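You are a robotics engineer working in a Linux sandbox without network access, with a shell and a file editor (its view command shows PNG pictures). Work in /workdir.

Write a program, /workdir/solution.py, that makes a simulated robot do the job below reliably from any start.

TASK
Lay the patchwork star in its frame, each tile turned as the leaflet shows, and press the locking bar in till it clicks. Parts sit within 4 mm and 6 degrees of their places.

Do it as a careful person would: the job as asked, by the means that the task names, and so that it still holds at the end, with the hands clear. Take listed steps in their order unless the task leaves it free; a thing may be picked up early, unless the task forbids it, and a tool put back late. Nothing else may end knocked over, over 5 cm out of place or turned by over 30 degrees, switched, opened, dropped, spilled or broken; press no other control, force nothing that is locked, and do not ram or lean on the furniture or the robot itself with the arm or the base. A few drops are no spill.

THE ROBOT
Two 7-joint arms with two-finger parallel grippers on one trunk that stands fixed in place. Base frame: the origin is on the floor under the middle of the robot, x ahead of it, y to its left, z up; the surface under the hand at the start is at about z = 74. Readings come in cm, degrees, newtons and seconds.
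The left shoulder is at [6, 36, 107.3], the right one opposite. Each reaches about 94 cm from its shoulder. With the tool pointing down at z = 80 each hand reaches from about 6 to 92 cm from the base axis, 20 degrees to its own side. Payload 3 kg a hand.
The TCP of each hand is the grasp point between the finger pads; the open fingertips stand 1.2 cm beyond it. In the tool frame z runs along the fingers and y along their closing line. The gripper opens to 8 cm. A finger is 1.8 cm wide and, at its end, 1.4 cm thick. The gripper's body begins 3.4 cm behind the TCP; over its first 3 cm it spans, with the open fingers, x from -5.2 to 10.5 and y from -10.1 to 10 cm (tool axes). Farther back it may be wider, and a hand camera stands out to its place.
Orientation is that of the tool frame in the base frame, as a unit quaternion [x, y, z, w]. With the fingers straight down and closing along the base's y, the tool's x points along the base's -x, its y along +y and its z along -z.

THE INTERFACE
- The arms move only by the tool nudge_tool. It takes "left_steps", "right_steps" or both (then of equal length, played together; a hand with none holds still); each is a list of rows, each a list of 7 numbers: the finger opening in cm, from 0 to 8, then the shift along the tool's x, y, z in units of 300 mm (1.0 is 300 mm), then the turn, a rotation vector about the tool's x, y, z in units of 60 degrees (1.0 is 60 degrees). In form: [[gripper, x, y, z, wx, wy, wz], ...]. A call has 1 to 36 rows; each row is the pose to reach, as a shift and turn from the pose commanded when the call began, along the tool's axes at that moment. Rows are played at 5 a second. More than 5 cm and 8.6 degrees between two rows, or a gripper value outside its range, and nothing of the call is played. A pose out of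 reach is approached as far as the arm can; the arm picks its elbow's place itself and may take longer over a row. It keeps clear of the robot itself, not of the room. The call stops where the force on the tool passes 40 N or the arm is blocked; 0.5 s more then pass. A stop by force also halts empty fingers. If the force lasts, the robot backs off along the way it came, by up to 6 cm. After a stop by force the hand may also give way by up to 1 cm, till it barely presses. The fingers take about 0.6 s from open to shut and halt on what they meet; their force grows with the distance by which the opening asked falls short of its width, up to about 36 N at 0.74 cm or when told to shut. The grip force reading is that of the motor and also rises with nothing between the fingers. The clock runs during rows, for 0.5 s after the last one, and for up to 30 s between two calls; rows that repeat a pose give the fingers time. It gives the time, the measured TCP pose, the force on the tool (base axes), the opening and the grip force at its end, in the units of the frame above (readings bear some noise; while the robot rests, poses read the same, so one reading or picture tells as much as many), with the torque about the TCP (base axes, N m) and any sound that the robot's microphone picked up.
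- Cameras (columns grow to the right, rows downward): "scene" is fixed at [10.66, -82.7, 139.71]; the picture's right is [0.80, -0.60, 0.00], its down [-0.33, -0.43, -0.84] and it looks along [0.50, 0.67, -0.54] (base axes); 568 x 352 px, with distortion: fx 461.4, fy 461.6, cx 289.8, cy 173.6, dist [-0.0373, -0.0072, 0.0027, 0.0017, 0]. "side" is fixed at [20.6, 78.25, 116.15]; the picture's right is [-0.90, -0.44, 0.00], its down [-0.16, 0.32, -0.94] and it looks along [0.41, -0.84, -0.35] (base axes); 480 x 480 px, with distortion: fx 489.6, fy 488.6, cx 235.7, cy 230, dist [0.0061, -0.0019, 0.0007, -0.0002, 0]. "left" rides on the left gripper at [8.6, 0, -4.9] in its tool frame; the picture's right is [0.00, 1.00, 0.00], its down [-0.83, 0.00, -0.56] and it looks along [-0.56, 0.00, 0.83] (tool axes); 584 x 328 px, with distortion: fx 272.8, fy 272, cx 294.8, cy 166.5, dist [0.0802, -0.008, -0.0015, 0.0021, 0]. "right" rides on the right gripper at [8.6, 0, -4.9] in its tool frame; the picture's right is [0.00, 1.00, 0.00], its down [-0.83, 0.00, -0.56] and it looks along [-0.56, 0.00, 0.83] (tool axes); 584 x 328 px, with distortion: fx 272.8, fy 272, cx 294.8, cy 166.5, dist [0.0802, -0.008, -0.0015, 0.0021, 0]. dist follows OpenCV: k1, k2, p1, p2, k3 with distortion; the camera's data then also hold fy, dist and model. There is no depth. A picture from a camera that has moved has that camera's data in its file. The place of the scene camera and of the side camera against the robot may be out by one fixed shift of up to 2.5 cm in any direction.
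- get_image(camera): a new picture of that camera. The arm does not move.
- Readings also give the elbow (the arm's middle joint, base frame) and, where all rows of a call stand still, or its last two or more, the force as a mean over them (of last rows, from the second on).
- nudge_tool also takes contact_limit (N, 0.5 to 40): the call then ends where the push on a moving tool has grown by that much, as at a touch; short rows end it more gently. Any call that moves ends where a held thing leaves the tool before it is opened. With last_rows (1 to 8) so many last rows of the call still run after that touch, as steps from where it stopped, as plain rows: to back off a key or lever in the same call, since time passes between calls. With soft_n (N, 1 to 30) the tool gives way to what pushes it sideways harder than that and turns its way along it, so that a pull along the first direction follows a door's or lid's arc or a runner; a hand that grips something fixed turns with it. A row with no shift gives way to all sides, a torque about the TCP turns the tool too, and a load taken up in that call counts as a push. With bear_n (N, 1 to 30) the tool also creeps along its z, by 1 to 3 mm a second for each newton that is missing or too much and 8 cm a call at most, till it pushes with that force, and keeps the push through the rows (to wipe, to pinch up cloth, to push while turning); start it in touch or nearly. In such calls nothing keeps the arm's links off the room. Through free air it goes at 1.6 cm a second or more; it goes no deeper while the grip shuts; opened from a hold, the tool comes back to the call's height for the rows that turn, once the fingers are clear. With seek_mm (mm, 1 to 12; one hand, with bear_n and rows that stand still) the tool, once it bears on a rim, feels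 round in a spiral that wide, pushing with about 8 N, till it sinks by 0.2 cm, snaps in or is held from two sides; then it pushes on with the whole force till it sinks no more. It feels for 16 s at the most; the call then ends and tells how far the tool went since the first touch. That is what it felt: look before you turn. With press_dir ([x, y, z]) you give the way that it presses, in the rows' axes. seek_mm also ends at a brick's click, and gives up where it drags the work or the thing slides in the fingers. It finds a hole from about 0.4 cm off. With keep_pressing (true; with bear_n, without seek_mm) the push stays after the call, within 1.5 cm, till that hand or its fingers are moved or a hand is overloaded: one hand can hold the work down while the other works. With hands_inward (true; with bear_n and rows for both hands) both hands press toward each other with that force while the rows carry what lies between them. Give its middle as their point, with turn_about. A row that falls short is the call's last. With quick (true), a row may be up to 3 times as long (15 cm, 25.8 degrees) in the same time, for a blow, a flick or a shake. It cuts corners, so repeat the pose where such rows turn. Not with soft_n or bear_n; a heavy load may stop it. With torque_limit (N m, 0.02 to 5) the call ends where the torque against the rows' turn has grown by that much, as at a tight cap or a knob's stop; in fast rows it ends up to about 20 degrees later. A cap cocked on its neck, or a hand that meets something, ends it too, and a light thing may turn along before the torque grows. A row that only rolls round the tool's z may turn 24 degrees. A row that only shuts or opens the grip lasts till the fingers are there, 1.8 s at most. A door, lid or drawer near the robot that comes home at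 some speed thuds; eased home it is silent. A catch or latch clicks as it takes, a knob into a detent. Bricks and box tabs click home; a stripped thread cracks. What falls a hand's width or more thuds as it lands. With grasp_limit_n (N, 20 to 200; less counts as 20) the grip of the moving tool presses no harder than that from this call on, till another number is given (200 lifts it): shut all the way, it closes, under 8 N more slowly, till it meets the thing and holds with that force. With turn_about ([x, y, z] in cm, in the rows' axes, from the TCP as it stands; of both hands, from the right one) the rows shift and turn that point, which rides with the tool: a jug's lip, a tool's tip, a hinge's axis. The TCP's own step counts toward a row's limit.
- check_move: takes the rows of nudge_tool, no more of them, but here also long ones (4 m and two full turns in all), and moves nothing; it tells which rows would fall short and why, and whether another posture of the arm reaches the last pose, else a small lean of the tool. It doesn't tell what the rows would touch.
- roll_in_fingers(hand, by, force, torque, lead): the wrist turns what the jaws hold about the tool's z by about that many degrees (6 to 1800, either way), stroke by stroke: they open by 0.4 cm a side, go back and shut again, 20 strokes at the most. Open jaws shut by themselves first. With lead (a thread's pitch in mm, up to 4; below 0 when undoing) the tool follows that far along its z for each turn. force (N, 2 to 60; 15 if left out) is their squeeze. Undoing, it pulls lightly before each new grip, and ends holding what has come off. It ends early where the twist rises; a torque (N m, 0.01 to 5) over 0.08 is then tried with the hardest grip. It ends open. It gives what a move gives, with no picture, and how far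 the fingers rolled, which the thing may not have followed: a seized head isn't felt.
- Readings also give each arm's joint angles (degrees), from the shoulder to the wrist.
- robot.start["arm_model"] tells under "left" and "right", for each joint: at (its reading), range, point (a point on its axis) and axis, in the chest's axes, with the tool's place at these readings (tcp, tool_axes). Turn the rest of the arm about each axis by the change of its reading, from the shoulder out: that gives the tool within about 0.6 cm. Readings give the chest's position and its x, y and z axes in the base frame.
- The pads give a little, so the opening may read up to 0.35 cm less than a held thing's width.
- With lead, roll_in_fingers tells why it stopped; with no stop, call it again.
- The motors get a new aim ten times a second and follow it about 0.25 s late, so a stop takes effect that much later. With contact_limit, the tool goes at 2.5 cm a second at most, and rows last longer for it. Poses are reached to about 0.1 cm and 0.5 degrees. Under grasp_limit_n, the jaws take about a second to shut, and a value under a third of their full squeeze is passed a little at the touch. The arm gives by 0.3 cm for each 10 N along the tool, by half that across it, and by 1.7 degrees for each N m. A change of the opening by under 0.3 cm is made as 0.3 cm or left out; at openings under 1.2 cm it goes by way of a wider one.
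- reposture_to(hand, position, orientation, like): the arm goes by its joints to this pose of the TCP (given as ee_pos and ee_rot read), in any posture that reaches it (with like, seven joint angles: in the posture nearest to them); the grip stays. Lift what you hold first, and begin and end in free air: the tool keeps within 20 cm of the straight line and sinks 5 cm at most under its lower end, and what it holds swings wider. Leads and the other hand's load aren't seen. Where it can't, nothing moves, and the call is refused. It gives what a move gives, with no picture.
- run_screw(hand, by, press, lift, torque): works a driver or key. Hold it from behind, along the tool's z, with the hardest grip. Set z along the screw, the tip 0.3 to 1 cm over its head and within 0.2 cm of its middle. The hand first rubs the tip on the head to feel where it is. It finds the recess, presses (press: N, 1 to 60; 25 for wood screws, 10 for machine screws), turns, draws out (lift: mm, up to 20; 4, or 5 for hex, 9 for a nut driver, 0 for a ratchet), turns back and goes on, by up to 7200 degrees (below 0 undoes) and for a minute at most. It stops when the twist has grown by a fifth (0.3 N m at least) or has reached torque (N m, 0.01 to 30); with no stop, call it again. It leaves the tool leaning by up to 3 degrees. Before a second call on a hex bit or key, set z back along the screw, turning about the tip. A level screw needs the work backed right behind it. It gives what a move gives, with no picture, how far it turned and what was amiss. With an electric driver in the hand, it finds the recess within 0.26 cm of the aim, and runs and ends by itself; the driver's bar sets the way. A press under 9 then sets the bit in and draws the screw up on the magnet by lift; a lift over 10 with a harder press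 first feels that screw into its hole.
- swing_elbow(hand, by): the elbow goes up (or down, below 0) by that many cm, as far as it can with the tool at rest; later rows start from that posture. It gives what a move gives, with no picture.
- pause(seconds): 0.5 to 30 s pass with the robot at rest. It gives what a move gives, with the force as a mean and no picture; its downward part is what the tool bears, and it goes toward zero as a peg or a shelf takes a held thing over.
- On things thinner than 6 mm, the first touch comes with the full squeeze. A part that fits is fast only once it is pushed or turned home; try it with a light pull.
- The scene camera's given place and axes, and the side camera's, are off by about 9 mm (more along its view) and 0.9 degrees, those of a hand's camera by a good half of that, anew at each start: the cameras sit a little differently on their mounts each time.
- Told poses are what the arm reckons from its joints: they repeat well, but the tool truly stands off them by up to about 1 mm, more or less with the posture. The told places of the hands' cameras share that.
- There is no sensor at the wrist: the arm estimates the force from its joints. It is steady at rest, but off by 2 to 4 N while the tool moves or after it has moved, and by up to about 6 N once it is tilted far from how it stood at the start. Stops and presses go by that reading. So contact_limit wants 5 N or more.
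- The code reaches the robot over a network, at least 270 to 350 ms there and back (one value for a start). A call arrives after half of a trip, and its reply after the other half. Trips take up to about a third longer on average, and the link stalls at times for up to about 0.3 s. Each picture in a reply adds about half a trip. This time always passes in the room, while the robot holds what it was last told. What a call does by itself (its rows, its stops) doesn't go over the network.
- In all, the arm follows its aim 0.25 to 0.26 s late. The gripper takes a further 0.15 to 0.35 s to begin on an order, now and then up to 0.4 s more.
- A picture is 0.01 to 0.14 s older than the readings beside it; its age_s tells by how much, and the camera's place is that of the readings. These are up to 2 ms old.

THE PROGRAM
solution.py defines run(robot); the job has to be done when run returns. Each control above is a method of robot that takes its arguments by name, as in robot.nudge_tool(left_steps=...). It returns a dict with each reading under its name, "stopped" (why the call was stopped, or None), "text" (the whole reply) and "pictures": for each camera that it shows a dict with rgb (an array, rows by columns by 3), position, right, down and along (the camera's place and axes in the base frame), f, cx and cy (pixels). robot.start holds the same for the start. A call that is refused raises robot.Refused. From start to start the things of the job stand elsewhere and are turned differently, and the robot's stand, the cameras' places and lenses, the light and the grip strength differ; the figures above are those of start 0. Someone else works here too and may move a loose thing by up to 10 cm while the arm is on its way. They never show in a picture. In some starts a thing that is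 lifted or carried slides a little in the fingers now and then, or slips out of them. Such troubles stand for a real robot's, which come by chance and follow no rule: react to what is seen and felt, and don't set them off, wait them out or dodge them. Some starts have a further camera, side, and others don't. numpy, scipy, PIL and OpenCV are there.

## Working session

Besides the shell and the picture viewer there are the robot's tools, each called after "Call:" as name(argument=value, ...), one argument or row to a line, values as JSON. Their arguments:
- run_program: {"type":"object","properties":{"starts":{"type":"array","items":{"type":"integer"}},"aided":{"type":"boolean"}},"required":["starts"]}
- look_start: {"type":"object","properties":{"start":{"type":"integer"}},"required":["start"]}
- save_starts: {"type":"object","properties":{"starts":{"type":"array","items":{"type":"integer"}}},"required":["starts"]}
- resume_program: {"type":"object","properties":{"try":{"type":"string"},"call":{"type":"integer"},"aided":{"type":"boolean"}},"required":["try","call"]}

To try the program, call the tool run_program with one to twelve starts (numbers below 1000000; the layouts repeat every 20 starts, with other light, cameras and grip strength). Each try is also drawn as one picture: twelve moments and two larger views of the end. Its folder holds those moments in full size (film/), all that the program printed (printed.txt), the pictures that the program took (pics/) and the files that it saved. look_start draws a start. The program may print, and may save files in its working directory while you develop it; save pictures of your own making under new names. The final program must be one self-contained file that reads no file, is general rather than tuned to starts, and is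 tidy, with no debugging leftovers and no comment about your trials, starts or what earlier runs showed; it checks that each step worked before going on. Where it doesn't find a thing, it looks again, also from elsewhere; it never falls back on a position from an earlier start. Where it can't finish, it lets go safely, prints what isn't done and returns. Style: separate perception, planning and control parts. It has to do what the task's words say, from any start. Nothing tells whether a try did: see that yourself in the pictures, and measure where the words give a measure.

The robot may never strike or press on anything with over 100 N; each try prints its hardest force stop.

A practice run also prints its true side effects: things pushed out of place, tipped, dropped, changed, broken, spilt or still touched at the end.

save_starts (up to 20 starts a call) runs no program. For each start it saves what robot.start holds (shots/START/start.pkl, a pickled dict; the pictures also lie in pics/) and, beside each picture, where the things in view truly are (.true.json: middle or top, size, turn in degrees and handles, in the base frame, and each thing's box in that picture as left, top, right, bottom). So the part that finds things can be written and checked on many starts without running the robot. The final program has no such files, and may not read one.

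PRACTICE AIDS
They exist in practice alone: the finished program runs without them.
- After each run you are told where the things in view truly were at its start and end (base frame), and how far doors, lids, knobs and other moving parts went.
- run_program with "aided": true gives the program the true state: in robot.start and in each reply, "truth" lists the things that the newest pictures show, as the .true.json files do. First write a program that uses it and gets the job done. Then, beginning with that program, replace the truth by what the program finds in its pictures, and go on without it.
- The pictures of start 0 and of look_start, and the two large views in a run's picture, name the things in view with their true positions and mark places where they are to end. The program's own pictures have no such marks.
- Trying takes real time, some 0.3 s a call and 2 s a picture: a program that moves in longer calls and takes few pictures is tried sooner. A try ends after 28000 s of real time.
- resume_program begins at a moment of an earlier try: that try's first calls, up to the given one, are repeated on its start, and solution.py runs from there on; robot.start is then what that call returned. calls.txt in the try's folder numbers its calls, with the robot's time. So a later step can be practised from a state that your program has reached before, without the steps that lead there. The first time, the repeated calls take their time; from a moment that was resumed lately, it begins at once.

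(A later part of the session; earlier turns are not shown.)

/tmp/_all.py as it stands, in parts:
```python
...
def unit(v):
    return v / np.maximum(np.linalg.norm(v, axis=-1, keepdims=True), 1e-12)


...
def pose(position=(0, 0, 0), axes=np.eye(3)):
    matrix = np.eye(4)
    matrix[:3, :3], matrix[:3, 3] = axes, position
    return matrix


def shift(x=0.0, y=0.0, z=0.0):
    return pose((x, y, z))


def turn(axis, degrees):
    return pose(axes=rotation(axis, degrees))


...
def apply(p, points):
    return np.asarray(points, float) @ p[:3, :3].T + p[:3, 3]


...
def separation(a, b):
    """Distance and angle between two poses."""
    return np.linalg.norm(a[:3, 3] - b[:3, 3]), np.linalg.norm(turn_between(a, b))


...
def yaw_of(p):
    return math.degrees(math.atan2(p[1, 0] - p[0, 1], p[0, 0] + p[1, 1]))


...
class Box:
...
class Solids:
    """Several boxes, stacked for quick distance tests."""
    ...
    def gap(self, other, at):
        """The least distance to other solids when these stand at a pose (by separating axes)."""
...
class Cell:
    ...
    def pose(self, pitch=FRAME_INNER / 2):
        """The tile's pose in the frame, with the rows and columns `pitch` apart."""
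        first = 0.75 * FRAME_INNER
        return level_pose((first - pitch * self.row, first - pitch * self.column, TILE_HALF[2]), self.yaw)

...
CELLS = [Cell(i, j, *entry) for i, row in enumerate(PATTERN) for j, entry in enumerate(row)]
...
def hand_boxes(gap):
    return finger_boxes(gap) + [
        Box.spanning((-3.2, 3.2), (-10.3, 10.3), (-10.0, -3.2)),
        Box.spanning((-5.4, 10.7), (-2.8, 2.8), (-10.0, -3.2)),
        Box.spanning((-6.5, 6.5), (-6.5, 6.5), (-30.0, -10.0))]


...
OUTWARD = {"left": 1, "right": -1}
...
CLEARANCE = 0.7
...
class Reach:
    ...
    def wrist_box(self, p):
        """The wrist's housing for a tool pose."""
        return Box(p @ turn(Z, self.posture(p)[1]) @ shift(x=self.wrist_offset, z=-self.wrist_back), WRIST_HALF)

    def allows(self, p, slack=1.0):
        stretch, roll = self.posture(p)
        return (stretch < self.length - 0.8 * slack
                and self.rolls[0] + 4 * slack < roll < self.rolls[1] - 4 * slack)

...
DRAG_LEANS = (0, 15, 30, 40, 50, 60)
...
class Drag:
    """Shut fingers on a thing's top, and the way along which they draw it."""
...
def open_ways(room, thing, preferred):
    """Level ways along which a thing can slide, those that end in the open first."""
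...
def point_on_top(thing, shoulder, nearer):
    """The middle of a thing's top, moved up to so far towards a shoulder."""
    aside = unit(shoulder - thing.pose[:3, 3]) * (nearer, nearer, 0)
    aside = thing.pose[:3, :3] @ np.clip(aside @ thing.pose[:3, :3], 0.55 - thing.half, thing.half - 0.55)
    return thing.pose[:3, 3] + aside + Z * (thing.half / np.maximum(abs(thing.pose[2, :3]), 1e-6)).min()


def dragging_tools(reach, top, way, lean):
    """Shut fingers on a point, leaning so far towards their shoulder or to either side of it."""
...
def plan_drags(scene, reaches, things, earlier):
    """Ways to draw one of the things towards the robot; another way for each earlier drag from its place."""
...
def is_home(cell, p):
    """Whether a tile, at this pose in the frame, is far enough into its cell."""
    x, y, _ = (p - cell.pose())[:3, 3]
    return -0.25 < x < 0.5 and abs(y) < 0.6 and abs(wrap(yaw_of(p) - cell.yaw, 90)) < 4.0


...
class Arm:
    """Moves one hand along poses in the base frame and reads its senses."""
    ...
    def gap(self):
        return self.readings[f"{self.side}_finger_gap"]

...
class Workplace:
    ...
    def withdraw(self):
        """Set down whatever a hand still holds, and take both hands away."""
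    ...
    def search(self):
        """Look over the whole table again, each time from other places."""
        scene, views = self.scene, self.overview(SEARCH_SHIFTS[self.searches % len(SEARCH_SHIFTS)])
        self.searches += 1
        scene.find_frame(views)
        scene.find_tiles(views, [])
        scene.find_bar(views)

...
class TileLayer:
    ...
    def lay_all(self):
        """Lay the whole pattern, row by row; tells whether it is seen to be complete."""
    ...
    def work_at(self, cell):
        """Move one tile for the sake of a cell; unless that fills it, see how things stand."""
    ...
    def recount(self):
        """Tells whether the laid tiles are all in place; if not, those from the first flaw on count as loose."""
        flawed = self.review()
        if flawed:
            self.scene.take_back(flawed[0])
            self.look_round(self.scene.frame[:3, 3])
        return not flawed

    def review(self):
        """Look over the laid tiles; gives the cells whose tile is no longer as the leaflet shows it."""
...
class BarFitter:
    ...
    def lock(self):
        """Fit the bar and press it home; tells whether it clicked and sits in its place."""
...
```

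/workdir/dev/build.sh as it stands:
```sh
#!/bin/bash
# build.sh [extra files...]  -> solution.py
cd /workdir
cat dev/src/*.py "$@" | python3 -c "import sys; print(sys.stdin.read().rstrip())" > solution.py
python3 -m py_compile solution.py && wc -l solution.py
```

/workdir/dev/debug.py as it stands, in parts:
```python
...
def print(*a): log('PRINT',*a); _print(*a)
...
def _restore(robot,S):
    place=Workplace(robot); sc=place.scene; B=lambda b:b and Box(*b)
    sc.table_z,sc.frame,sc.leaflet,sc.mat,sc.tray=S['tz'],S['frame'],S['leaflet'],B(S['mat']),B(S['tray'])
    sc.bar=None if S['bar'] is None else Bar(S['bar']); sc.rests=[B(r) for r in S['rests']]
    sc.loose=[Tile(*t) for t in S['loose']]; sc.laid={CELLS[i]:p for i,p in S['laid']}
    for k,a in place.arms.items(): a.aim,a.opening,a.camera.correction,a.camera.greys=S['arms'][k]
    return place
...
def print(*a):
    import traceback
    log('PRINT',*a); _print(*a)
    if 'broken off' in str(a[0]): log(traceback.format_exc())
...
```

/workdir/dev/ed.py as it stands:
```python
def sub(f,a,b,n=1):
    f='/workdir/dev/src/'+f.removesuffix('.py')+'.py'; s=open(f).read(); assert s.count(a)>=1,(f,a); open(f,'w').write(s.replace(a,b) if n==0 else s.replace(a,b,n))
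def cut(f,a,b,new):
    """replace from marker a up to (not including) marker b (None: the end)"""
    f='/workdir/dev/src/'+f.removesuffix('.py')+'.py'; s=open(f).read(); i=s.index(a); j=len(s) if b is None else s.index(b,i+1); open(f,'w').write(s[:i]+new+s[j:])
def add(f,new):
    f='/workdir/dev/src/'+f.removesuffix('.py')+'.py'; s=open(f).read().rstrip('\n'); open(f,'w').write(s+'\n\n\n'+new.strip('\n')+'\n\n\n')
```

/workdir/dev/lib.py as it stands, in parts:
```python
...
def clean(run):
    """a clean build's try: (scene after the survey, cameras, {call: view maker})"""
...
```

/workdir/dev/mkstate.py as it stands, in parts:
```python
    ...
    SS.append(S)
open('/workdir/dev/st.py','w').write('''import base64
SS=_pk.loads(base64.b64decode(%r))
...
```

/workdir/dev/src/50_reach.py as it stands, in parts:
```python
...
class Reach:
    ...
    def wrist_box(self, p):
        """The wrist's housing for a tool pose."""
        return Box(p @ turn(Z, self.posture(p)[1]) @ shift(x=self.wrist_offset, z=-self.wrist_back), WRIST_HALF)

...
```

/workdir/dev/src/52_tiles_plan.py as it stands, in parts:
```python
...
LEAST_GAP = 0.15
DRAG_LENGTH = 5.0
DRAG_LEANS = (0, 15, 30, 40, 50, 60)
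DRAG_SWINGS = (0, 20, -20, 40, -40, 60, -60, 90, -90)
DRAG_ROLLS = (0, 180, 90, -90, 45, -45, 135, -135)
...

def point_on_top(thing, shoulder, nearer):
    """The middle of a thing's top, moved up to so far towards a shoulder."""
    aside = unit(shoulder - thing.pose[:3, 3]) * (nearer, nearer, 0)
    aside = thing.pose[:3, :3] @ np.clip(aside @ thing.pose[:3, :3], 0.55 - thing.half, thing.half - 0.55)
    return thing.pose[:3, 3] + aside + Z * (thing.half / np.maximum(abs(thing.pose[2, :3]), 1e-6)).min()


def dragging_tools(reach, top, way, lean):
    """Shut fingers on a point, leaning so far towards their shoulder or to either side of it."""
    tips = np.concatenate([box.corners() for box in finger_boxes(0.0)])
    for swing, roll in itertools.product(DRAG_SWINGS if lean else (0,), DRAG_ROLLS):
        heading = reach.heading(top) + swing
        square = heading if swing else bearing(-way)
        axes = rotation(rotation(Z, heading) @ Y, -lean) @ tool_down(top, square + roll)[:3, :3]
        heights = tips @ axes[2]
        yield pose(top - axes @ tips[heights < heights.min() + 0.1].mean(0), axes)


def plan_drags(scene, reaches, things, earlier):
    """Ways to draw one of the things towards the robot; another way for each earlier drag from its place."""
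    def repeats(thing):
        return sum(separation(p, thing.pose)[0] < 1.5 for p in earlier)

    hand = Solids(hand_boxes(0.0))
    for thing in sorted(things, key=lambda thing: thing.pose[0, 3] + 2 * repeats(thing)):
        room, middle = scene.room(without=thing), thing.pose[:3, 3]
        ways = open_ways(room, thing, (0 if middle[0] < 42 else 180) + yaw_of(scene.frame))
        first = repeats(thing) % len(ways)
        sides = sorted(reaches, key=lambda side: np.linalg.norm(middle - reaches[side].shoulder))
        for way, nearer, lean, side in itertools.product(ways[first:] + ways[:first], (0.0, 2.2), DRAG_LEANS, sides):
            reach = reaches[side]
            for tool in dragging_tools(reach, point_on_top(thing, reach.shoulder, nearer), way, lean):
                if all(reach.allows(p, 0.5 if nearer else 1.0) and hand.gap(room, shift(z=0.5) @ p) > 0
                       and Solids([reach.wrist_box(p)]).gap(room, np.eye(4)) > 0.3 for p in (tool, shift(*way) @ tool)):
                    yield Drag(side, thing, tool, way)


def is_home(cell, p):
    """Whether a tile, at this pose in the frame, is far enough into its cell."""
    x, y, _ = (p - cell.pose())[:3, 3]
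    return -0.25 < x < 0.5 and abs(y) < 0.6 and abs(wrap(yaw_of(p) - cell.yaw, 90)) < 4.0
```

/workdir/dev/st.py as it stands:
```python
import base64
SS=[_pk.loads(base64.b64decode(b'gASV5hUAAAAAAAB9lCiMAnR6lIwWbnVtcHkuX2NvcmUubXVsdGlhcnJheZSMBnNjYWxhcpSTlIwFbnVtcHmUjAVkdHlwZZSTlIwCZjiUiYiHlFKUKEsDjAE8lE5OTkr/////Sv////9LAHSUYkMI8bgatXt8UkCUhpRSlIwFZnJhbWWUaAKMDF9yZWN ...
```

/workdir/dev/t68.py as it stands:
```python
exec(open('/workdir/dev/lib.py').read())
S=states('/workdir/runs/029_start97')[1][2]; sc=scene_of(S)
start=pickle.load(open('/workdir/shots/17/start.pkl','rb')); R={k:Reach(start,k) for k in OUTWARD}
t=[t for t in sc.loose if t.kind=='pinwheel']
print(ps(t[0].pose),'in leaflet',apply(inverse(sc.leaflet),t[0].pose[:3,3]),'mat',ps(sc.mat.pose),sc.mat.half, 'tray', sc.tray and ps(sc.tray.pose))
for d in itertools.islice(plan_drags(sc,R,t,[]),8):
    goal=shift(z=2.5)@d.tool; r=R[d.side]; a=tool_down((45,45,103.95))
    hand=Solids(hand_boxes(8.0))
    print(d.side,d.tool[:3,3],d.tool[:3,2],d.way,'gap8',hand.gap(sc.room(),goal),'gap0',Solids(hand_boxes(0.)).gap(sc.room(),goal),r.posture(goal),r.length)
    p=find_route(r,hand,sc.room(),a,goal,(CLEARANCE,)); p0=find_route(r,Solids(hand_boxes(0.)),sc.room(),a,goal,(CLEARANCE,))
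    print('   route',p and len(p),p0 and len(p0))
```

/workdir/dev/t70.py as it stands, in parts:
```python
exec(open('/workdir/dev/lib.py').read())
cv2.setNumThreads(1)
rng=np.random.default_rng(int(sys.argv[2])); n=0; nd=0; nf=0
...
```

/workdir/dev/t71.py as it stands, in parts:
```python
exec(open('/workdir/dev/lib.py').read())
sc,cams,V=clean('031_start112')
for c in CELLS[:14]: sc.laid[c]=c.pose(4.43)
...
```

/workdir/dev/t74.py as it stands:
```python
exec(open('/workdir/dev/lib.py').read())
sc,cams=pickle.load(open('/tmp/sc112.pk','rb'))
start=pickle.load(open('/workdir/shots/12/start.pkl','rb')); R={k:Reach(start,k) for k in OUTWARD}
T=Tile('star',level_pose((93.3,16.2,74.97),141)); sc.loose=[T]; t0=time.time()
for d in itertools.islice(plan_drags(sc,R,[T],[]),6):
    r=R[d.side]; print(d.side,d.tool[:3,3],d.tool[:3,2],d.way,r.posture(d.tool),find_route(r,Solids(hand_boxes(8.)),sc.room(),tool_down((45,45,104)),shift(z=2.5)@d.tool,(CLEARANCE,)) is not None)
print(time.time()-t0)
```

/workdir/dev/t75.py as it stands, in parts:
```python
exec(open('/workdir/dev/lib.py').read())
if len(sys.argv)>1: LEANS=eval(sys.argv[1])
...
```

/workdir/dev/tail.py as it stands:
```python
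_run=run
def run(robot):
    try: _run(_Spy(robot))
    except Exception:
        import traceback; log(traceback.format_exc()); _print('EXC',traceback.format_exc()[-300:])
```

```bash
cd /workdir; cat > dev/t67.py <<'EOF'
exec(open('/workdir/dev/lib.py').read())
import base64
sc,cams,V=clean('031_start112')
for c in CELLS[:14]: sc.laid[c]=c.pose(4.43)
sc.loose=[]
def _b(b): return None if b is None else (b.pose,b.half)
S=dict(tz=sc.table_z,frame=sc.frame,leaflet=sc.leaflet,mat=_b(sc.mat),tray=_b(sc.tray),bar=sc.bar and sc.bar.pose,rests=[_b(r) for r in sc.rests],
        loose=[(t.kind,t.pose) for t in sc.loose],laid=[(CELLS.index(c),p) for c,p in sc.laid.items()],
        cams={k:(c.correction,c.greys) for k,c in cams.items()})
open('/workdir/dev/st.py','w').write('import base64\nSS=[_pk.loads(base64.b64decode(%r))]\n'%base64.b64encode(pickle.dumps(S)))
EOF
python3 dev/t67.py
cat > dev/x14.py <<'EOF'
def run(robot):
    S=SS[0]
    S['arms']={k:(Arm(robot,k).measured,8.0,*S['cams'][k]) for k in OUTWARD}
    place=_restore(robot,S); sc=place.scene
    layer=TileLayer(place)
    place.search()
    layer.recount()
    ok=layer.lay_all(); print(ok)
    if ok: print(BarFitter(place).lock()); print(layer.review())
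    place.withdraw()
EOF
dev/build.sh dev/debug.py dev/st.py dev/x14.py dev/tail.py; sed -n 485,492p runs/031_start112/calls.txt
```

```text
2824 solution.py
485 822.6 s nudge_tool
486 823.0 s get_image
487 823.5 s check_move
488 826.1 s nudge_tool
489 826.4 s get_image
490 827.0 s check_move
491 829.8 s nudge_tool
492 830.2 s get_image
```

Call:
resume_program(
  try="031_start112",
  call=489,
)

```text
start 112: the program ran to its end; ended at 2076 s after 612 calls; force stops 0; side effects: none; picture: runs/032_start112/film.png
truly, at the start (base frame, cm): plain tile middle [52.7, -15.2, 75.9], turned 0.0 degrees; star point tile middle [73.5, 7.1, 75.9], turned -87.0 degrees; star point tile middle [78.7, -43.9, 75.9], turned 151.0 degrees; plain tile middle [50.8, -4.9, 75.5], turned 10.0 degrees; star point tile middle [67.0, 16.1, 75.9], turned 3.0 degrees; pinwheel tile middle [59.8, -25.0, 75.9], turned 34.0 degrees; pinwheel tile middle [68.8, 30.4, 75.9], turned 147.0 degrees; star point tile middle [77.9, -25.3, 75.9], turned -36.0 degrees; star point tile middle [83.8, 18.6, 75.6], turned 142.0 degrees; pinwheel tile middle [74.4, 16.9, 75.9], turned -116.0 degrees; pinwheel tile middle [67.1, -42.0, 75.9], turned -176.0 degrees; star point tile middle [67.2, -25.9, 75.9], turned 175.0 degrees; plain tile middle [75.9, -33.8, 75.9], turned -178.0 degrees; star point tile middle [84.6, 26.3, 75.5], turned -46.0 degrees; star point tile middle [67.4, -33.9, 75.9], turned 3.0 degrees; plain tile middle [58.0, -40.8, 75.9], turned 160.0 degrees
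truly, at the end (base frame, cm): plain tile middle [74.0, -2.2, 76.7], turned -90.0 degrees; star point tile middle [74.0, -11.0, 76.7], turned -180.0 degrees; star point tile middle [65.1, -2.2, 76.7], turned -180.0 degrees; plain tile middle [74.0, -15.4, 76.7], turned 90.0 degrees; star point tile middle [74.0, -6.6, 76.7], turned 90.0 degrees; pinwheel tile middle [69.6, -6.6, 76.7], turned 90.0 degrees; pinwheel tile middle [65.1, -11.0, 76.7], turned -90.0 degrees; star point tile middle [65.1, -15.5, 76.7], turned 90.0 degrees; star point tile middle [93.8, 16.2, 74.9], turned 141.0 degrees; pinwheel tile middle [65.1, -6.6, 76.7], turned -180.0 degrees; pinwheel tile middle [69.6, -11.0, 76.7], turned 0.0 degrees; star point tile middle [69.5, -2.2, 76.7], turned -90.0 degrees; plain tile middle [60.7, -2.2, 76.7], turned -90.0 degrees; star point tile middle [60.7, -6.6, 76.7], turned 0.0 degrees; star point tile middle [69.6, -15.4, 76.7], turned 0.0 degrees; plain tile middle [58.0, -40.8, 75.9], turned 160.0 degrees
the star tile of row 4, place 3: no way was found to get hold of it
the star tile of row 4, place 3: no way was found to get hold of it
the star tile of row 4, place 3: no way was found to get hold of it
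the star tile of row 4, place 3: no way was found to get hold of it
the star tile of row 4, place 3: no way was found to get hold of it
the star tile of row 4, place 3: no way was found to get hold of it
the star tile of row 4, place 3: no way was found to get hold of it
the star tile of row 4, place 3: no way was found to get hold of it
the star tile of row 4, place 3: no way was found to get hold of it
the star tile of row 4, place 3: no way was found to get hold of it
the star tile of row 4, place 3: no way was found to get hold of it
the star tile of row 4, place 3: no way was found to get hold of it
the star tile of row 4, place 3: no way was found to get hold of it
False
```

```bash
cd /workdir; grep -n -A14 "^drag" runs/032_start112/log.txt | cut -c1-240 | head -60; grep "^search" -A1 runs/032_start112/log.txt | grep -v "^search" | grep -v '^--' | cut -c1-200
```

```text
27:drag 
28-  #31 890s r (45.00 -45.00 104.07 y0 t0) e [ 0.07 -0.21 -0.19] 0.4 F [ 1.5  0.4 -0.8] gap 8.00/8.0 q7 -44/14  
29-  #33 896s l (91.21 16.77 79.83 y127 t50) e [-0.13 -0.05 -0.09] 0.3 F [-0.7 -2.9  0.3] gap 0.00/0.0 q7 89/111  
30-  #34 899s l (91.21 16.77 77.33 y127 t50) e [ 0.05 -0.03  0.02] 0.3 F [-0.3 -2.7 -0.3] gap 0.00/0.0 q7 90/110  
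31-  #35 901s l (91.21 16.77 77.33 y127 t50) e [ 0.15 -0.01 -0.06] 0.1 F [-0.4 -2.2  4.6] gap 0.00/0.0 q7 92/109  
32-  #36 906s l (87.81 20.28 77.27 y127 t50) e [ 0.01 -0.09 -1.45] 0.2 F [ 1.9 -6.7  5. ] gap 0.00/0.0 q7 75/106  
33-  #37 907s l (87.82 20.19 78.82 y127 t50) e [-0.13  0.13 -0.4 ] 0.1 F [-0.1 -3.3 -1.8] gap 0.00/0.0 q7 75/108  
34-  #39 915s l (80.68 12.84 89.20 y37 t25) e [-0.    0.02  0.01] 0.3 F [-1.3  0.  -0.7] gap 7.97/8.0 q7 56/62  
35-  #40 pic 9 left
36-update_tiles -> 
37-  #42 920s l (45.00 45.00 104.07 y0 t0) e [0.01 0.03 0.11] 0.2 F [-1.  -0.5 -1. ] gap 7.97/8.0 q7 10/-13  
38-  #44 924s r (63.05 -10.96 86.39 y-0 t12) e [-0.08  0.18  0.1 ] 0.4 F [-0.1  1.7 -1.2] gap 8.00/8.0 q7 -7/-22  
39-  #45 pic 10 right
40-track_frame -> True (67.31 -8.78 75.87 y0.2 t0.0)
41-measure_laid -> None
--
72:drag 
73-  #81 998s r (45.00 -45.00 104.07 y0 t0) e [ 0.18 -0.11 -0.07] 0.3 F [-1.   0.5  0.4] gap 8.00/8.0 q7 -43/13  
74-  #83 1004s l (91.31 16.74 79.83 y127 t50) e [-0.07 -0.   -0.1 ] 0.2 F [ 0.6 -2.9  0.5] gap 0.00/0.0 q7 88/111  
75-  #84 1007s l (91.31 16.74 77.33 y127 t50) e [ 0.05  0.01 -0.01] 0.3 F [ 0.  -3.5  1.2] gap 0.00/0.0 q7 90/110  
76-  #85 1008s l (91.31 16.74 77.33 y127 t50) e [ 0.07  0.05 -0.07] 0.2 F [-0.3 -3.3  4.7] gap 0.00/0.0 q7 90/109  
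77-  #86 1013s l (91.36 21.79 77.26 y127 t50) e [-0.01 -0.18 -1.8 ] 0.2 F [-0.4 -5.5  4.8] gap 0.00/0.0 q7 86/105  
78-  #87 1015s l (91.35 21.61 78.46 y127 t50) e [-0.07  0.17 -0.16] 0.3 F [-0.2 -2.8 -1.3] gap 0.00/0.0 q7 84/107  
79-  #89 1021s l (85.59 22.21 91.39 y-8 t12) e [ 0.04  0.01 -0.07] 0.2 F [-0.8 -0.7  0.6] gap 7.95/8.0 q7 -14/2  
80-  #90 pic 21 left
81-update_tiles -> sta(93.43 16.28 74.97 y140.5 t0.0)
82-  #92 1026s l (45.00 45.00 104.07 y0 t0) e [ 0.1  -0.02  0.09] 0.1 F [-0.6 -0.1 -0.4] gap 7.95/8.0 q7 14/-13  
83-  #94 1030s r (69.23 -8.80 94.94 y0 t20) e [-0.14  0.1   0.15] 0.3 F [-1.8 -0.6 -2. ] gap 8.00/8.0 q7 2/-23  
84-  #95 pic 22 right
85-track_frame -> True (67.35 -8.79 75.87 y0.3 t0.0)
86-review -> []
--
89:drag 
90-  #97 1036s r (45.00 -45.00 104.07 y0 t0) e [ 0.11 -0.09 -0.12] 0.4 F [-0.8  1.6 -0.4] gap 8.00/8.0 q7 -42/13  
91-  #99 1043s l (91.36 16.88 79.83 y127 t50) e [-0.06  0.01 -0.14] 0.2 F [-1.1 -2.1  0. ] gap 0.00/0.0 q7 88/111  
92-  #100 1045s l (91.36 16.88 77.33 y127 t50) e [-0.05  0.04 -0.01] 0.2 F [-1.  -1.8  0.9] gap 0.00/0.0 q7 90/110  
93-  #101 1047s l (91.36 16.88 77.33 y127 t50) e [ 0.11  0.02 -0.07] 0.2 F [-0.8 -2.1  4.4] gap 0.00/0.0 q7 91/109  
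94-  #102 1052s l (87.92 20.42 77.26 y127 t50) e [ 0.15 -0.4  -1.8 ] 0.5 F [ 1.  -3.4  1.9] gap 0.00/0.0 q7 74/105 stopped in row 20 (left hand): the force on the tool changed by as much as was asked; the commanded pose now l 
95-  #103 1053s l (88.07 20.02 78.46 y127 t50) e [-0.02 -0.01  0.04] 0.4 F [-0.1 -1.8  0. ] gap 0.00/0.0 q7 75/107  
96-  #105 1058s l (82.10 20.86 91.39 y-8 t12) e [-0.01  0.13  0.  ] 0.7 F [-0.4 -0.8 -0.6] gap 8.00/8.0 q7 -20/3  
97-  #106 pic 23 left
98-update_tiles -> sta(93.47 16.24 74.96 y140.8 t0.0)
99-  #108 1064s l (45.00 45.00 104.07 y0 t0) e [-0.09 -0.24  0.1 ] 0.5 F [ 0.7  0.1 -0.6] gap 8.00/8.0 q7 -40/-13  
100-  #110 1068s r (69.22 -8.79 94.94 y0 t20) e [-0.2   0.11 -0.06] 0.4 F [-1.1  0.  -1.3] gap 8.00/8.0 q7 3/-23  
101-  #111 pic 24 right
102-track_frame -> True (67.33 -8.79 75.87 y0.3 t0.0)
103-review -> []
--
106:drag 
107-  #113 1074s r (45.00 -45.00 104.07 y0 t0) e [ 0.15 -0.12  0.03] 0.5 F [ 1.6  1.1 -0.6] gap 8.00/8.0 q7 -41/14  
108-  #115 1080s l (91.40 16.84 79.82 y127 t50) e [ 0.07  0.31 -0.12] 0.4 F [-0.8 -2.3  0.9] gap 0.00/0.0 q7 89/111  
109-  #116 1083s l (91.40 16.84 77.32 y127 t50) e [-0.02 -0.04  0.03] 0.4 F [ 0.  -2.7  0.9] gap 0.00/0.0 q7 90/110  
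110-  #117 1084s l (91.40 16.84 77.32 y127 t50) e [ 0.06 -0.01 -0.07] 0.4 F [-0.5 -2.7  5. ] gap 0.00/0.0 q7 91/109  
111-  #118 1089s l (87.91 20.35 77.25 y127 t50) e [ 0.1  -0.16 -1.78] 0.7 F [ 5.8 -5.9  3.8] gap 0.00/0.0 q7 75/105  
112-  #119 1091s l (88.01 20.19 78.47 y127 t50) e [-0.17  0.13 -0.26] 0.5 F [-1.  -2.  -1.7] gap 0.00/0.0 q7 75/107  
113-  #121 1096s l (82.13 20.82 91.38 y-8 t12) e [-0.01 -0.07  0.02] 0.6 F [-0.9  0.2 -0.4] gap 8.00/8.0 q7 -21/4  
114-  #122 pic 25 left
115-update_tiles -> sta(93.50 16.23 74.97 y141.1 t0.0)
116-  #124 1102s l (45.00 45.00 104.07 y0 t0) e [-0.11 -0.2  -0.06] 0.4 F [-0.6 -0.1 -0.6] gap 8.00/8.0 q7 -45/-12  
117-  #126 1105s r (69.20 -8.79 94.94 y0 t20) e [-0.06  0.07  0.03] 0.3 F [-1.1 -1.4  0.1] gap 8.00/8.0 q7 3/-23  
pla(58.09 -40.65 75.97 y70.4 t0.0) sta(93.28 16.17 74.97 y141.0 t0.0)
pla(58.06 -40.72 75.97 y70.5 t0.0) sta(93.39 16.14 74.97 y140.2 t0.0)
pla(58.08 -40.63 75.97 y70.4 t0.0)
pla(58.07 -40.70 75.97 y70.5 t0.0) sta(93.69 16.19 74.97 y140.2 t0.0)
pla(58.07 -40.74 75.97 y70.7 t0.0) sta(93.65 16.21 74.97 y140.9 t0.0) pla(82.32 8.88 76.58 y37.0 t43.5)
pla(58.03 -40.66 75.97 y70.4 t0.0)
pla(58.06 -40.68 75.97 y70.5 t0.0) sta(93.85 16.21 74.97 y141.1 t0.0)
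pla(58.04 -40.73 75.97 y70.6 t0.0) sta(93.83 16.21 74.97 y140.7 t0.0)
pla(58.05 -40.66 75.97 y70.5 t0.0) pla(63.99 59.20 80.81 y41.1 t47.6)
pla(58.05 -40.69 75.97 y70.5 t0.0) sta(93.81 16.22 74.97 y141.1 t0.0)
pla(58.06 -40.72 75.97 y70.7 t0.0) sta(93.79 16.19 74.97 y141.1 t0.0) pla(82.27 8.83 76.60 y37.1 t43.5)
pla(58.05 -40.64 75.97 y70.3 t0.0) pla(64.37 59.72 80.41 y35.5 t38.0)
pla(58.04 -40.69 75.97 y70.6 t0.0) sta(93.84 16.22 74.97 y141.3 t0.0)
pla(58.05 -40.73 75.97 y70.5 t0.0) sta(93.82 16.23 74.97 y140.7 t0.0)
pla(58.07 -40.63 75.97 y70.6 t0.0) pla(64.85 60.40 79.28 y37.4 t48.8)
```

```bash
cd /workdir; python3 - <<'EOF'
exec(open('dev/ed.py').read())
cut('52_tiles_plan','def point_on_top(','def dragging_tools(','''def point_on_top(thing, aside, way):
    """A point of a thing's top by which it is drawn along a way without tipping, up to `aside` from the middle."""
    axes, half = thing.pose[:3, :3], thing.half
    lever = TIPPING_LEVER * unit(way) @ axes
    aside = np.clip(np.clip(aside @ axes, -half - lever, half - lever), 0.55 - half, half - 0.55)
    return apply(thing.pose, aside) + Z * (half / np.maximum(abs(axes[2]), 1e-6)).min()


''')
sub('52_tiles_plan','DRAG_LENGTH = 5.0\n','''DRAG_LENGTH = 5.0
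TIPPING_LEVER = 1.5    # with friction, a push on a drawn thing's top meets the ground this far ahead
''')
sub('52_tiles_plan','''(0.0, 2.2), DRAG_LEANS, sides):
            reach = reaches[side]
            for tool in dragging_tools(reach, point_on_top(thing, reach.shoulder, nearer), way, lean):
''','''(0.0, 3.0), DRAG_LEANS, sides):
            reach = reaches[side]
            top = point_on_top(thing, unit(reach.shoulder - middle) * (nearer, nearer, 0), way)
            for tool in dragging_tools(reach, top, way, lean):
''')
EOF
python3 dev/t74.py
```

```text
2.111938714981079
```

```bash
cd /workdir; sed 's/^cv2.setNumThreads(1)/cv2.setNumThreads(1)\nif len(sys.argv)>3:\n    _p=point_on_top\n    def point_on_top(t,a,w): return _p(t,0*a,w)/' dev/t70.py > dev/t76.py; for seed in 1 2; do python3 dev/t76.py 20 $seed > /tmp/a.txt 2>&1 & python3 dev/t76.py 20 $seed x > /tmp/b.txt 2>&1; wait; cat /tmp/a.txt; echo ---without; cat /tmp/b.txt; echo; done
```

```text
2 drags 6 FAIL [] [ 92.08 -34.21] in leaflet [  2.61 -30.14] end [  1.04 -33.63]
4 drags 0 FAIL ['no way back'] [ 84.82 -27.36] in leaflet [  6.93 -33.3 ] end [  6.93 -33.3 ]
7 drags 0 FAIL ['no drag (0 planned)'] [97.77 24.57] in leaflet [ 9.6  29.15] end [ 9.6  29.15]
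7 drags 6 FAIL [] [93.65 27.06] in leaflet [ 5.55 31.75] end [ 2.06 33.31]
7 drags 0 FAIL ['no drag (0 planned)'] [96.21 21.35] in leaflet [ 7.95 25.97] end [ 7.95 25.97]
11 drags 6 FAIL [] [93.04 29.68] in leaflet [ 5.56 28.73] end [ 5.69 45.8 ]
11 drags 0 FAIL ['no drag (0 planned)'] [92.66 25.73] in leaflet [ 5.13 24.78] end [ 5.13 24.78]
178 cases 49 drags 7 fail
---without
4 drags 0 FAIL ['no way back'] [ 84.82 -27.36] in leaflet [  6.93 -33.3 ] end [  6.93 -33.3 ]
6 drags 0 FAIL ['no drag (0 planned)'] [ 87.38 -34.48] in leaflet [  2.64 -24.77] end [  2.64 -24.77]
7 drags 0 FAIL ['no drag (0 planned)'] [97.77 24.57] in leaflet [ 9.6  29.15] end [ 9.6  29.15]
7 drags 0 FAIL ['no drag (0 planned)'] [93.65 27.06] in leaflet [ 5.55 31.75] end [ 5.55 31.75]
7 drags 0 FAIL ['no drag (0 planned)'] [96.21 21.35] in leaflet [ 7.95 25.97] end [ 7.95 25.97]
7 drags 0 FAIL ['no drag (0 planned)'] [ 93.   -36.17] in leaflet [  3.16 -31.44] end [  3.16 -31.44]
8 drags 0 FAIL ['no drag (0 planned)'] [ 85.46 -27.68] in leaflet [  6.42 -24.91] end [  6.42 -24.91]
11 drags 0 FAIL ['no drag (0 planned)'] [92.66 25.73] in leaflet [ 5.13 24.78] end [ 5.13 24.78]
11 drags 0 FAIL ['no drag (0 planned)'] [95.88 38.2 ] in leaflet [ 8.51 37.21] end [ 8.51 37.21]
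178 cases 26 drags 9 fail

2 drags 3 FAIL ['no drag (0 planned)'] [ 92.41 -33.83] in leaflet [  2.95 -29.77] end [  6.08 -43.4 ]
7 drags 0 FAIL ['no drag (0 planned)'] [ 96.31 -35.16] in leaflet [  6.49 -30.53] end [  6.49 -30.53]
7 drags 6 FAIL [] [95.15 28.74] in leaflet [ 7.1  33.39] end [ 2.24 38.53]
7 drags 0 FAIL ['no drag (0 planned)'] [ 94.96 -35.8 ] in leaflet [  5.12 -31.13] end [  5.12 -31.13]
7 drags 6 FAIL [] [94.09 36.05] in leaflet [ 6.24 40.73] end [ 2.94 49.36]
9 drags 0 FAIL ['no drag (0 planned)'] [90.03 15.6 ] in leaflet [ 6.73 24.64] end [ 6.73 24.64]
11 drags 6 FAIL [] [94.78 31.52] in leaflet [ 7.32 30.54] end [ 3.8  32.03]
11 drags 0 FAIL ['no drag (0 planned)'] [ 91.6  -24.23] in leaflet [  3.46 -25.16] end [  3.46 -25.16]
11 drags 6 FAIL [] [94.47 30.05] in leaflet [ 7.   29.08] end [ 3.47 30.57]
11 drags 6 FAIL [] [94.66 41.22] in leaflet [ 7.32 40.25] end [ 3.85 48.81]
166 cases 67 drags 10 fail
---without
12 drags 0 FAIL ['no drag (0 planned)'] [89.59 16.98] in leaflet [ 5.21 25.35] end [ 5.21 25.35]
7 drags 0 FAIL ['no drag (0 planned)'] [ 96.31 -35.16] in leaflet [  6.49 -30.53] end [  6.49 -30.53]
7 drags 0 FAIL ['no drag (0 planned)'] [95.15 28.74] in leaflet [ 7.1  33.39] end [ 7.1  33.39]
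7 drags 0 FAIL ['no drag (0 planned)'] [ 94.96 -35.8 ] in leaflet [  5.12 -31.13] end [  5.12 -31.13]
9 drags 0 FAIL ['no drag (0 planned)'] [90.03 15.6 ] in leaflet [ 6.73 24.64] end [ 6.73 24.64]
11 drags 0 FAIL ['no drag (0 planned)'] [94.78 31.52] in leaflet [ 7.32 30.54] end [ 7.32 30.54]
11 drags 0 FAIL ['no drag (0 planned)'] [ 91.6  -24.23] in leaflet [  3.46 -25.16] end [  3.46 -25.16]
11 drags 0 FAIL ['no drag (0 planned)'] [94.47 30.05] in leaflet [ 7.   29.08] end [ 7.   29.08]
166 cases 37 drags 8 fail
```

```bash
cd /workdir; python3 - <<'EOF'
exec(open('dev/ed.py').read())
cut('52_tiles_plan','def point_on_top(','def dragging_tools(','')
sub('52_tiles_plan','''TIPPING_LEVER = 1.5    # with friction, a push on a drawn thing's top meets the ground this far ahead
''','')
cut('52_tiles_plan','def plan_drags(','def is_home(','''def plan_drags(scene, reaches, things, earlier):
    """Ways to draw one of the things towards the robot; another way for each earlier drag from its place."""
    def repeats(thing):
        return sum(separation(p, thing.pose)[0] < 1.5 for p in earlier)

    def has_room(reach, p):
        return (reach.allows(p) and hand.gap(room, shift(z=0.5) @ p) > 0
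                and Solids([reach.wrist_box(p)]).gap(room, p) > CLEARANCE)

    hand = Solids(hand_boxes(0.0))
    for thing in sorted(things, key=lambda thing: thing.pose[0, 3] + 2 * repeats(thing)):
        room = scene.room(without=thing)
        top = thing.pose[:3, 3] + Z * (thing.half / np.maximum(abs(thing.pose[2, :3]), 1e-6)).min()
        away = 0 if top[0] < 42 else 180
        ways = open_ways(room, thing, away + yaw_of(scene.frame))
        first = repeats(thing) % len(ways)
        sides = sorted(reaches, key=lambda side: np.linalg.norm(top - reaches[side].shoulder))
        for way, lean, side in itertools.product(ways[first:] + ways[:first], DRAG_LEANS, sides):
            for tool in dragging_tools(reaches[side], top, way, lean):
                if all(has_room(reaches[side], p) for p in (tool, shift(*way) @ tool)):
                    yield Drag(side, thing, tool, way)


''')
sub('50_reach','''        """The wrist's housing for a tool pose."""
        return Box(p @ turn(Z''','''        """The wrist's housing, in the tool's axes, for a tool pose."""
        return Box(turn(Z''')
EOF
cat > dev/t67.py <<'EOF'
exec(open('/workdir/dev/lib.py').read())
import base64
sc,cams,V=clean('027_start97')
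for c in CELLS[:10]: sc.laid[c]=c.pose(4.43)
sc.loose=[]
def _b(b): return None if b is None else (b.pose,b.half)
S=dict(tz=sc.table_z,frame=sc.frame,leaflet=sc.leaflet,mat=_b(sc.mat),tray=_b(sc.tray),bar=sc.bar and sc.bar.pose,rests=[_b(r) for r in sc.rests],
        loose=[(t.kind,t.pose) for t in sc.loose],laid=[(CELLS.index(c),p) for c,p in sc.laid.items()],
        cams={k:(c.correction,c.greys) for k,c in cams.items()})
open('/workdir/dev/st.py','w').write('import base64\nSS=[_pk.loads(base64.b64decode(%r))]\n'%base64.b64encode(pickle.dumps(S)))
EOF
python3 dev/t67.py; python3 dev/t68.py
cat > dev/x14.py <<'EOF'
def run(robot):
    S=SS[0]
    S['arms']={k:(Arm(robot,k).measured,8.0,*S['cams'][k]) for k in OUTWARD}
    place=_restore(robot,S); sc=place.scene
    layer=TileLayer(place)
    place.search()
    layer.recount()
    for k in range(6):
        if CELLS[10] not in sc.laid: layer.work_at(CELLS[10])
    print(CELLS[10] in sc.laid)
    place.withdraw()
EOF
dev/build.sh dev/debug.py dev/st.py dev/x14.py dev/tail.py
```

```text
(88.20 21.42 74.84 y-139.5 t0.0) in leaflet [10.02 25.35  0.9 ] mat (62.50 -4.12 74.45 y90.0 t0.0) [43.   15.12  0.5 ] tray (55.75 -60.00 75.45 y90.0 t0.0)
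left [88.18 21.5  77.24] [ 0.22 -0.6  -0.77] [-3.54  3.53  0.  ] gap8 0.6433821912957143 gap0 0.7772223553090747 (np.float64(70.3364605593383), np.float64(101.11083579180655)) 71.92898862715245
   route 22 22
left [88.18 21.5  77.24] [ 0.22 -0.6  -0.77] [-0.01  5.    0.  ] gap8 0.6433821912957143 gap0 0.7772223553090747 (np.float64(70.3364605593383), np.float64(101.11083579180655)) 71.92898862715245
   route 22 22
left [88.09 21.74 77.21] [ 0.26 -0.72 -0.64] [-0.01  5.    0.  ] gap8 0.8524896490932328 gap0 1.4699299235104952 (np.float64(69.88344034785408), np.float64(94.3284249291894)) 71.92898862715245
   route 22 22
2822 solution.py
```

Call:
resume_program(
  try="027_start97",
  call=526,
)

```text
start 97: the program ran to its end; ended at 1062 s after 112 calls; force stops 0; side effects: none; picture: runs/033_start97/film.png
truly, at the start (base frame, cm): plain tile middle [47.0, 10.4, 75.8], turned 159.0 degrees; star point tile middle [79.9, 32.3, 75.4], turned 159.0 degrees; star point tile middle [78.4, -39.3, 75.6], turned 90.0 degrees; plain tile middle [51.8, 18.4, 75.9], turned 23.0 degrees; star point tile middle [60.8, 35.7, 75.9], turned -123.0 degrees; pinwheel tile middle [52.3, -31.0, 75.9], turned 59.0 degrees; pinwheel tile middle [78.5, 22.8, 75.6], turned -142.0 degrees; star point tile middle [72.1, -22.1, 75.9], turned -26.0 degrees; star point tile middle [63.5, 13.2, 75.9], turned -7.0 degrees; pinwheel tile middle [60.1, 20.7, 75.9], turned -96.0 degrees; pinwheel tile middle [62.1, -37.0, 75.9], turned -176.0 degrees; star point tile middle [62.9, -18.8, 75.9], turned 57.0 degrees; plain tile middle [70.8, -39.3, 75.9], turned -171.0 degrees; star point tile middle [72.0, 37.6, 75.9], turned -108.0 degrees; star point tile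 middle [62.4, -28.9, 75.9], turned 3.0 degrees; plain tile middle [51.2, -39.1, 75.9], turned 60.0 degrees
truly, at the end (base frame, cm): plain tile middle [69.0, -10.4, 76.7], turned -90.0 degrees; star point tile middle [79.9, 32.3, 75.4], turned 159.0 degrees; star point tile middle [78.4, -39.3, 75.6], turned 90.0 degrees; plain tile middle [68.9, 2.8, 76.7], turned -90.0 degrees; star point tile middle [64.4, 2.8, 76.7], turned -90.0 degrees; pinwheel tile middle [64.6, -6.2, 76.7], turned 0.0 degrees; pinwheel tile middle [60.2, -6.1, 76.7], turned -90.0 degrees; star point tile middle [72.1, -22.1, 75.9], turned -26.0 degrees; star point tile middle [69.0, -6.0, 76.7], turned -180.0 degrees; pinwheel tile middle [64.6, -1.6, 76.7], turned 90.0 degrees; pinwheel tile middle [60.2, -1.7, 76.7], turned 180.0 degrees; star point tile middle [69.0, -1.6, 76.7], turned 90.0 degrees; plain tile middle [70.8, -39.3, 75.9], turned -171.0 degrees; star point tile middle [60.0, 2.8, 76.7], turned -180.0 degrees; star point tile middle [64.5, -10.6, 76.7], turned 0.0 degrees; plain tile middle [51.2, -39.1, 75.9], turned 60.0 degrees
True
```

```bash
cd /workdir; dev/build.sh; awk 'length>120' solution.py | wc -l; diff dev/good031.py solution.py
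```

```text
2719 solution.py
0
196a197
> WRIST_HALF = np.array([4.5, 12.0, 4.5])   # y runs along the wrist's hinge
1452a1454,1457
>     def wrist_box(self, p):
>         """The wrist's housing, in the tool's axes, for a tool pose."""
>         return Box(turn(Z, self.posture(p)[1]) @ shift(x=self.wrist_offset, z=-self.wrist_back), WRIST_HALF)
> 
1521c1526,1528
< DRAG_LEANS = (0, 15, 30, 45, 55)
---
> DRAG_LEANS = (0, 15, 30, 40, 50, 60)
> DRAG_SWINGS = (0, 20, -20, 40, -40, 60, -60, 90, -90)
> DRAG_ROLLS = (0, 180, 90, -90, 45, -45, 135, -135)
1740c1747,1748
<     for swing in (0, 30, -30, 60, -60, 90, -90) if lean else (0,):
---
>     tips = np.concatenate([box.corners() for box in finger_boxes(0.0)])
>     for swing, roll in itertools.product(DRAG_SWINGS if lean else (0,), DRAG_ROLLS):
1743,1746c1751,1753
<         for yaw in (0, 180, 90, -90):
<             axes = rotation(rotation(Z, heading) @ Y, -lean) @ tool_down(top, square + yaw)[:3, :3]
<             tips = np.concatenate([box.moved(pose(axes=axes)).corners() for box in finger_boxes(0.0)])
<             yield pose(top - tips[tips[:, 2] < tips[:, 2].min() + 0.1].mean(0), axes)
---
>         axes = rotation(rotation(Z, heading) @ Y, -lean) @ tool_down(top, square + roll)[:3, :3]
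>         heights = tips @ axes[2]
>         yield pose(top - axes @ tips[heights < heights.min() + 0.1].mean(0), axes)
1753a1761,1764
>     def has_room(reach, p):
>         return (reach.allows(p) and hand.gap(room, shift(z=0.5) @ p) > 0
>                 and Solids([reach.wrist_box(p)]).gap(room, p) > CLEARANCE)
> 
1764,1765c1775
<                 stops = (tool, shift(*way) @ tool)
<                 if all(reaches[side].allows(p) and hand.gap(room, shift(z=0.5) @ p) > 0 for p in stops):
---
>                 if all(has_room(reaches[side], p) for p in (tool, shift(*way) @ tool)):
```

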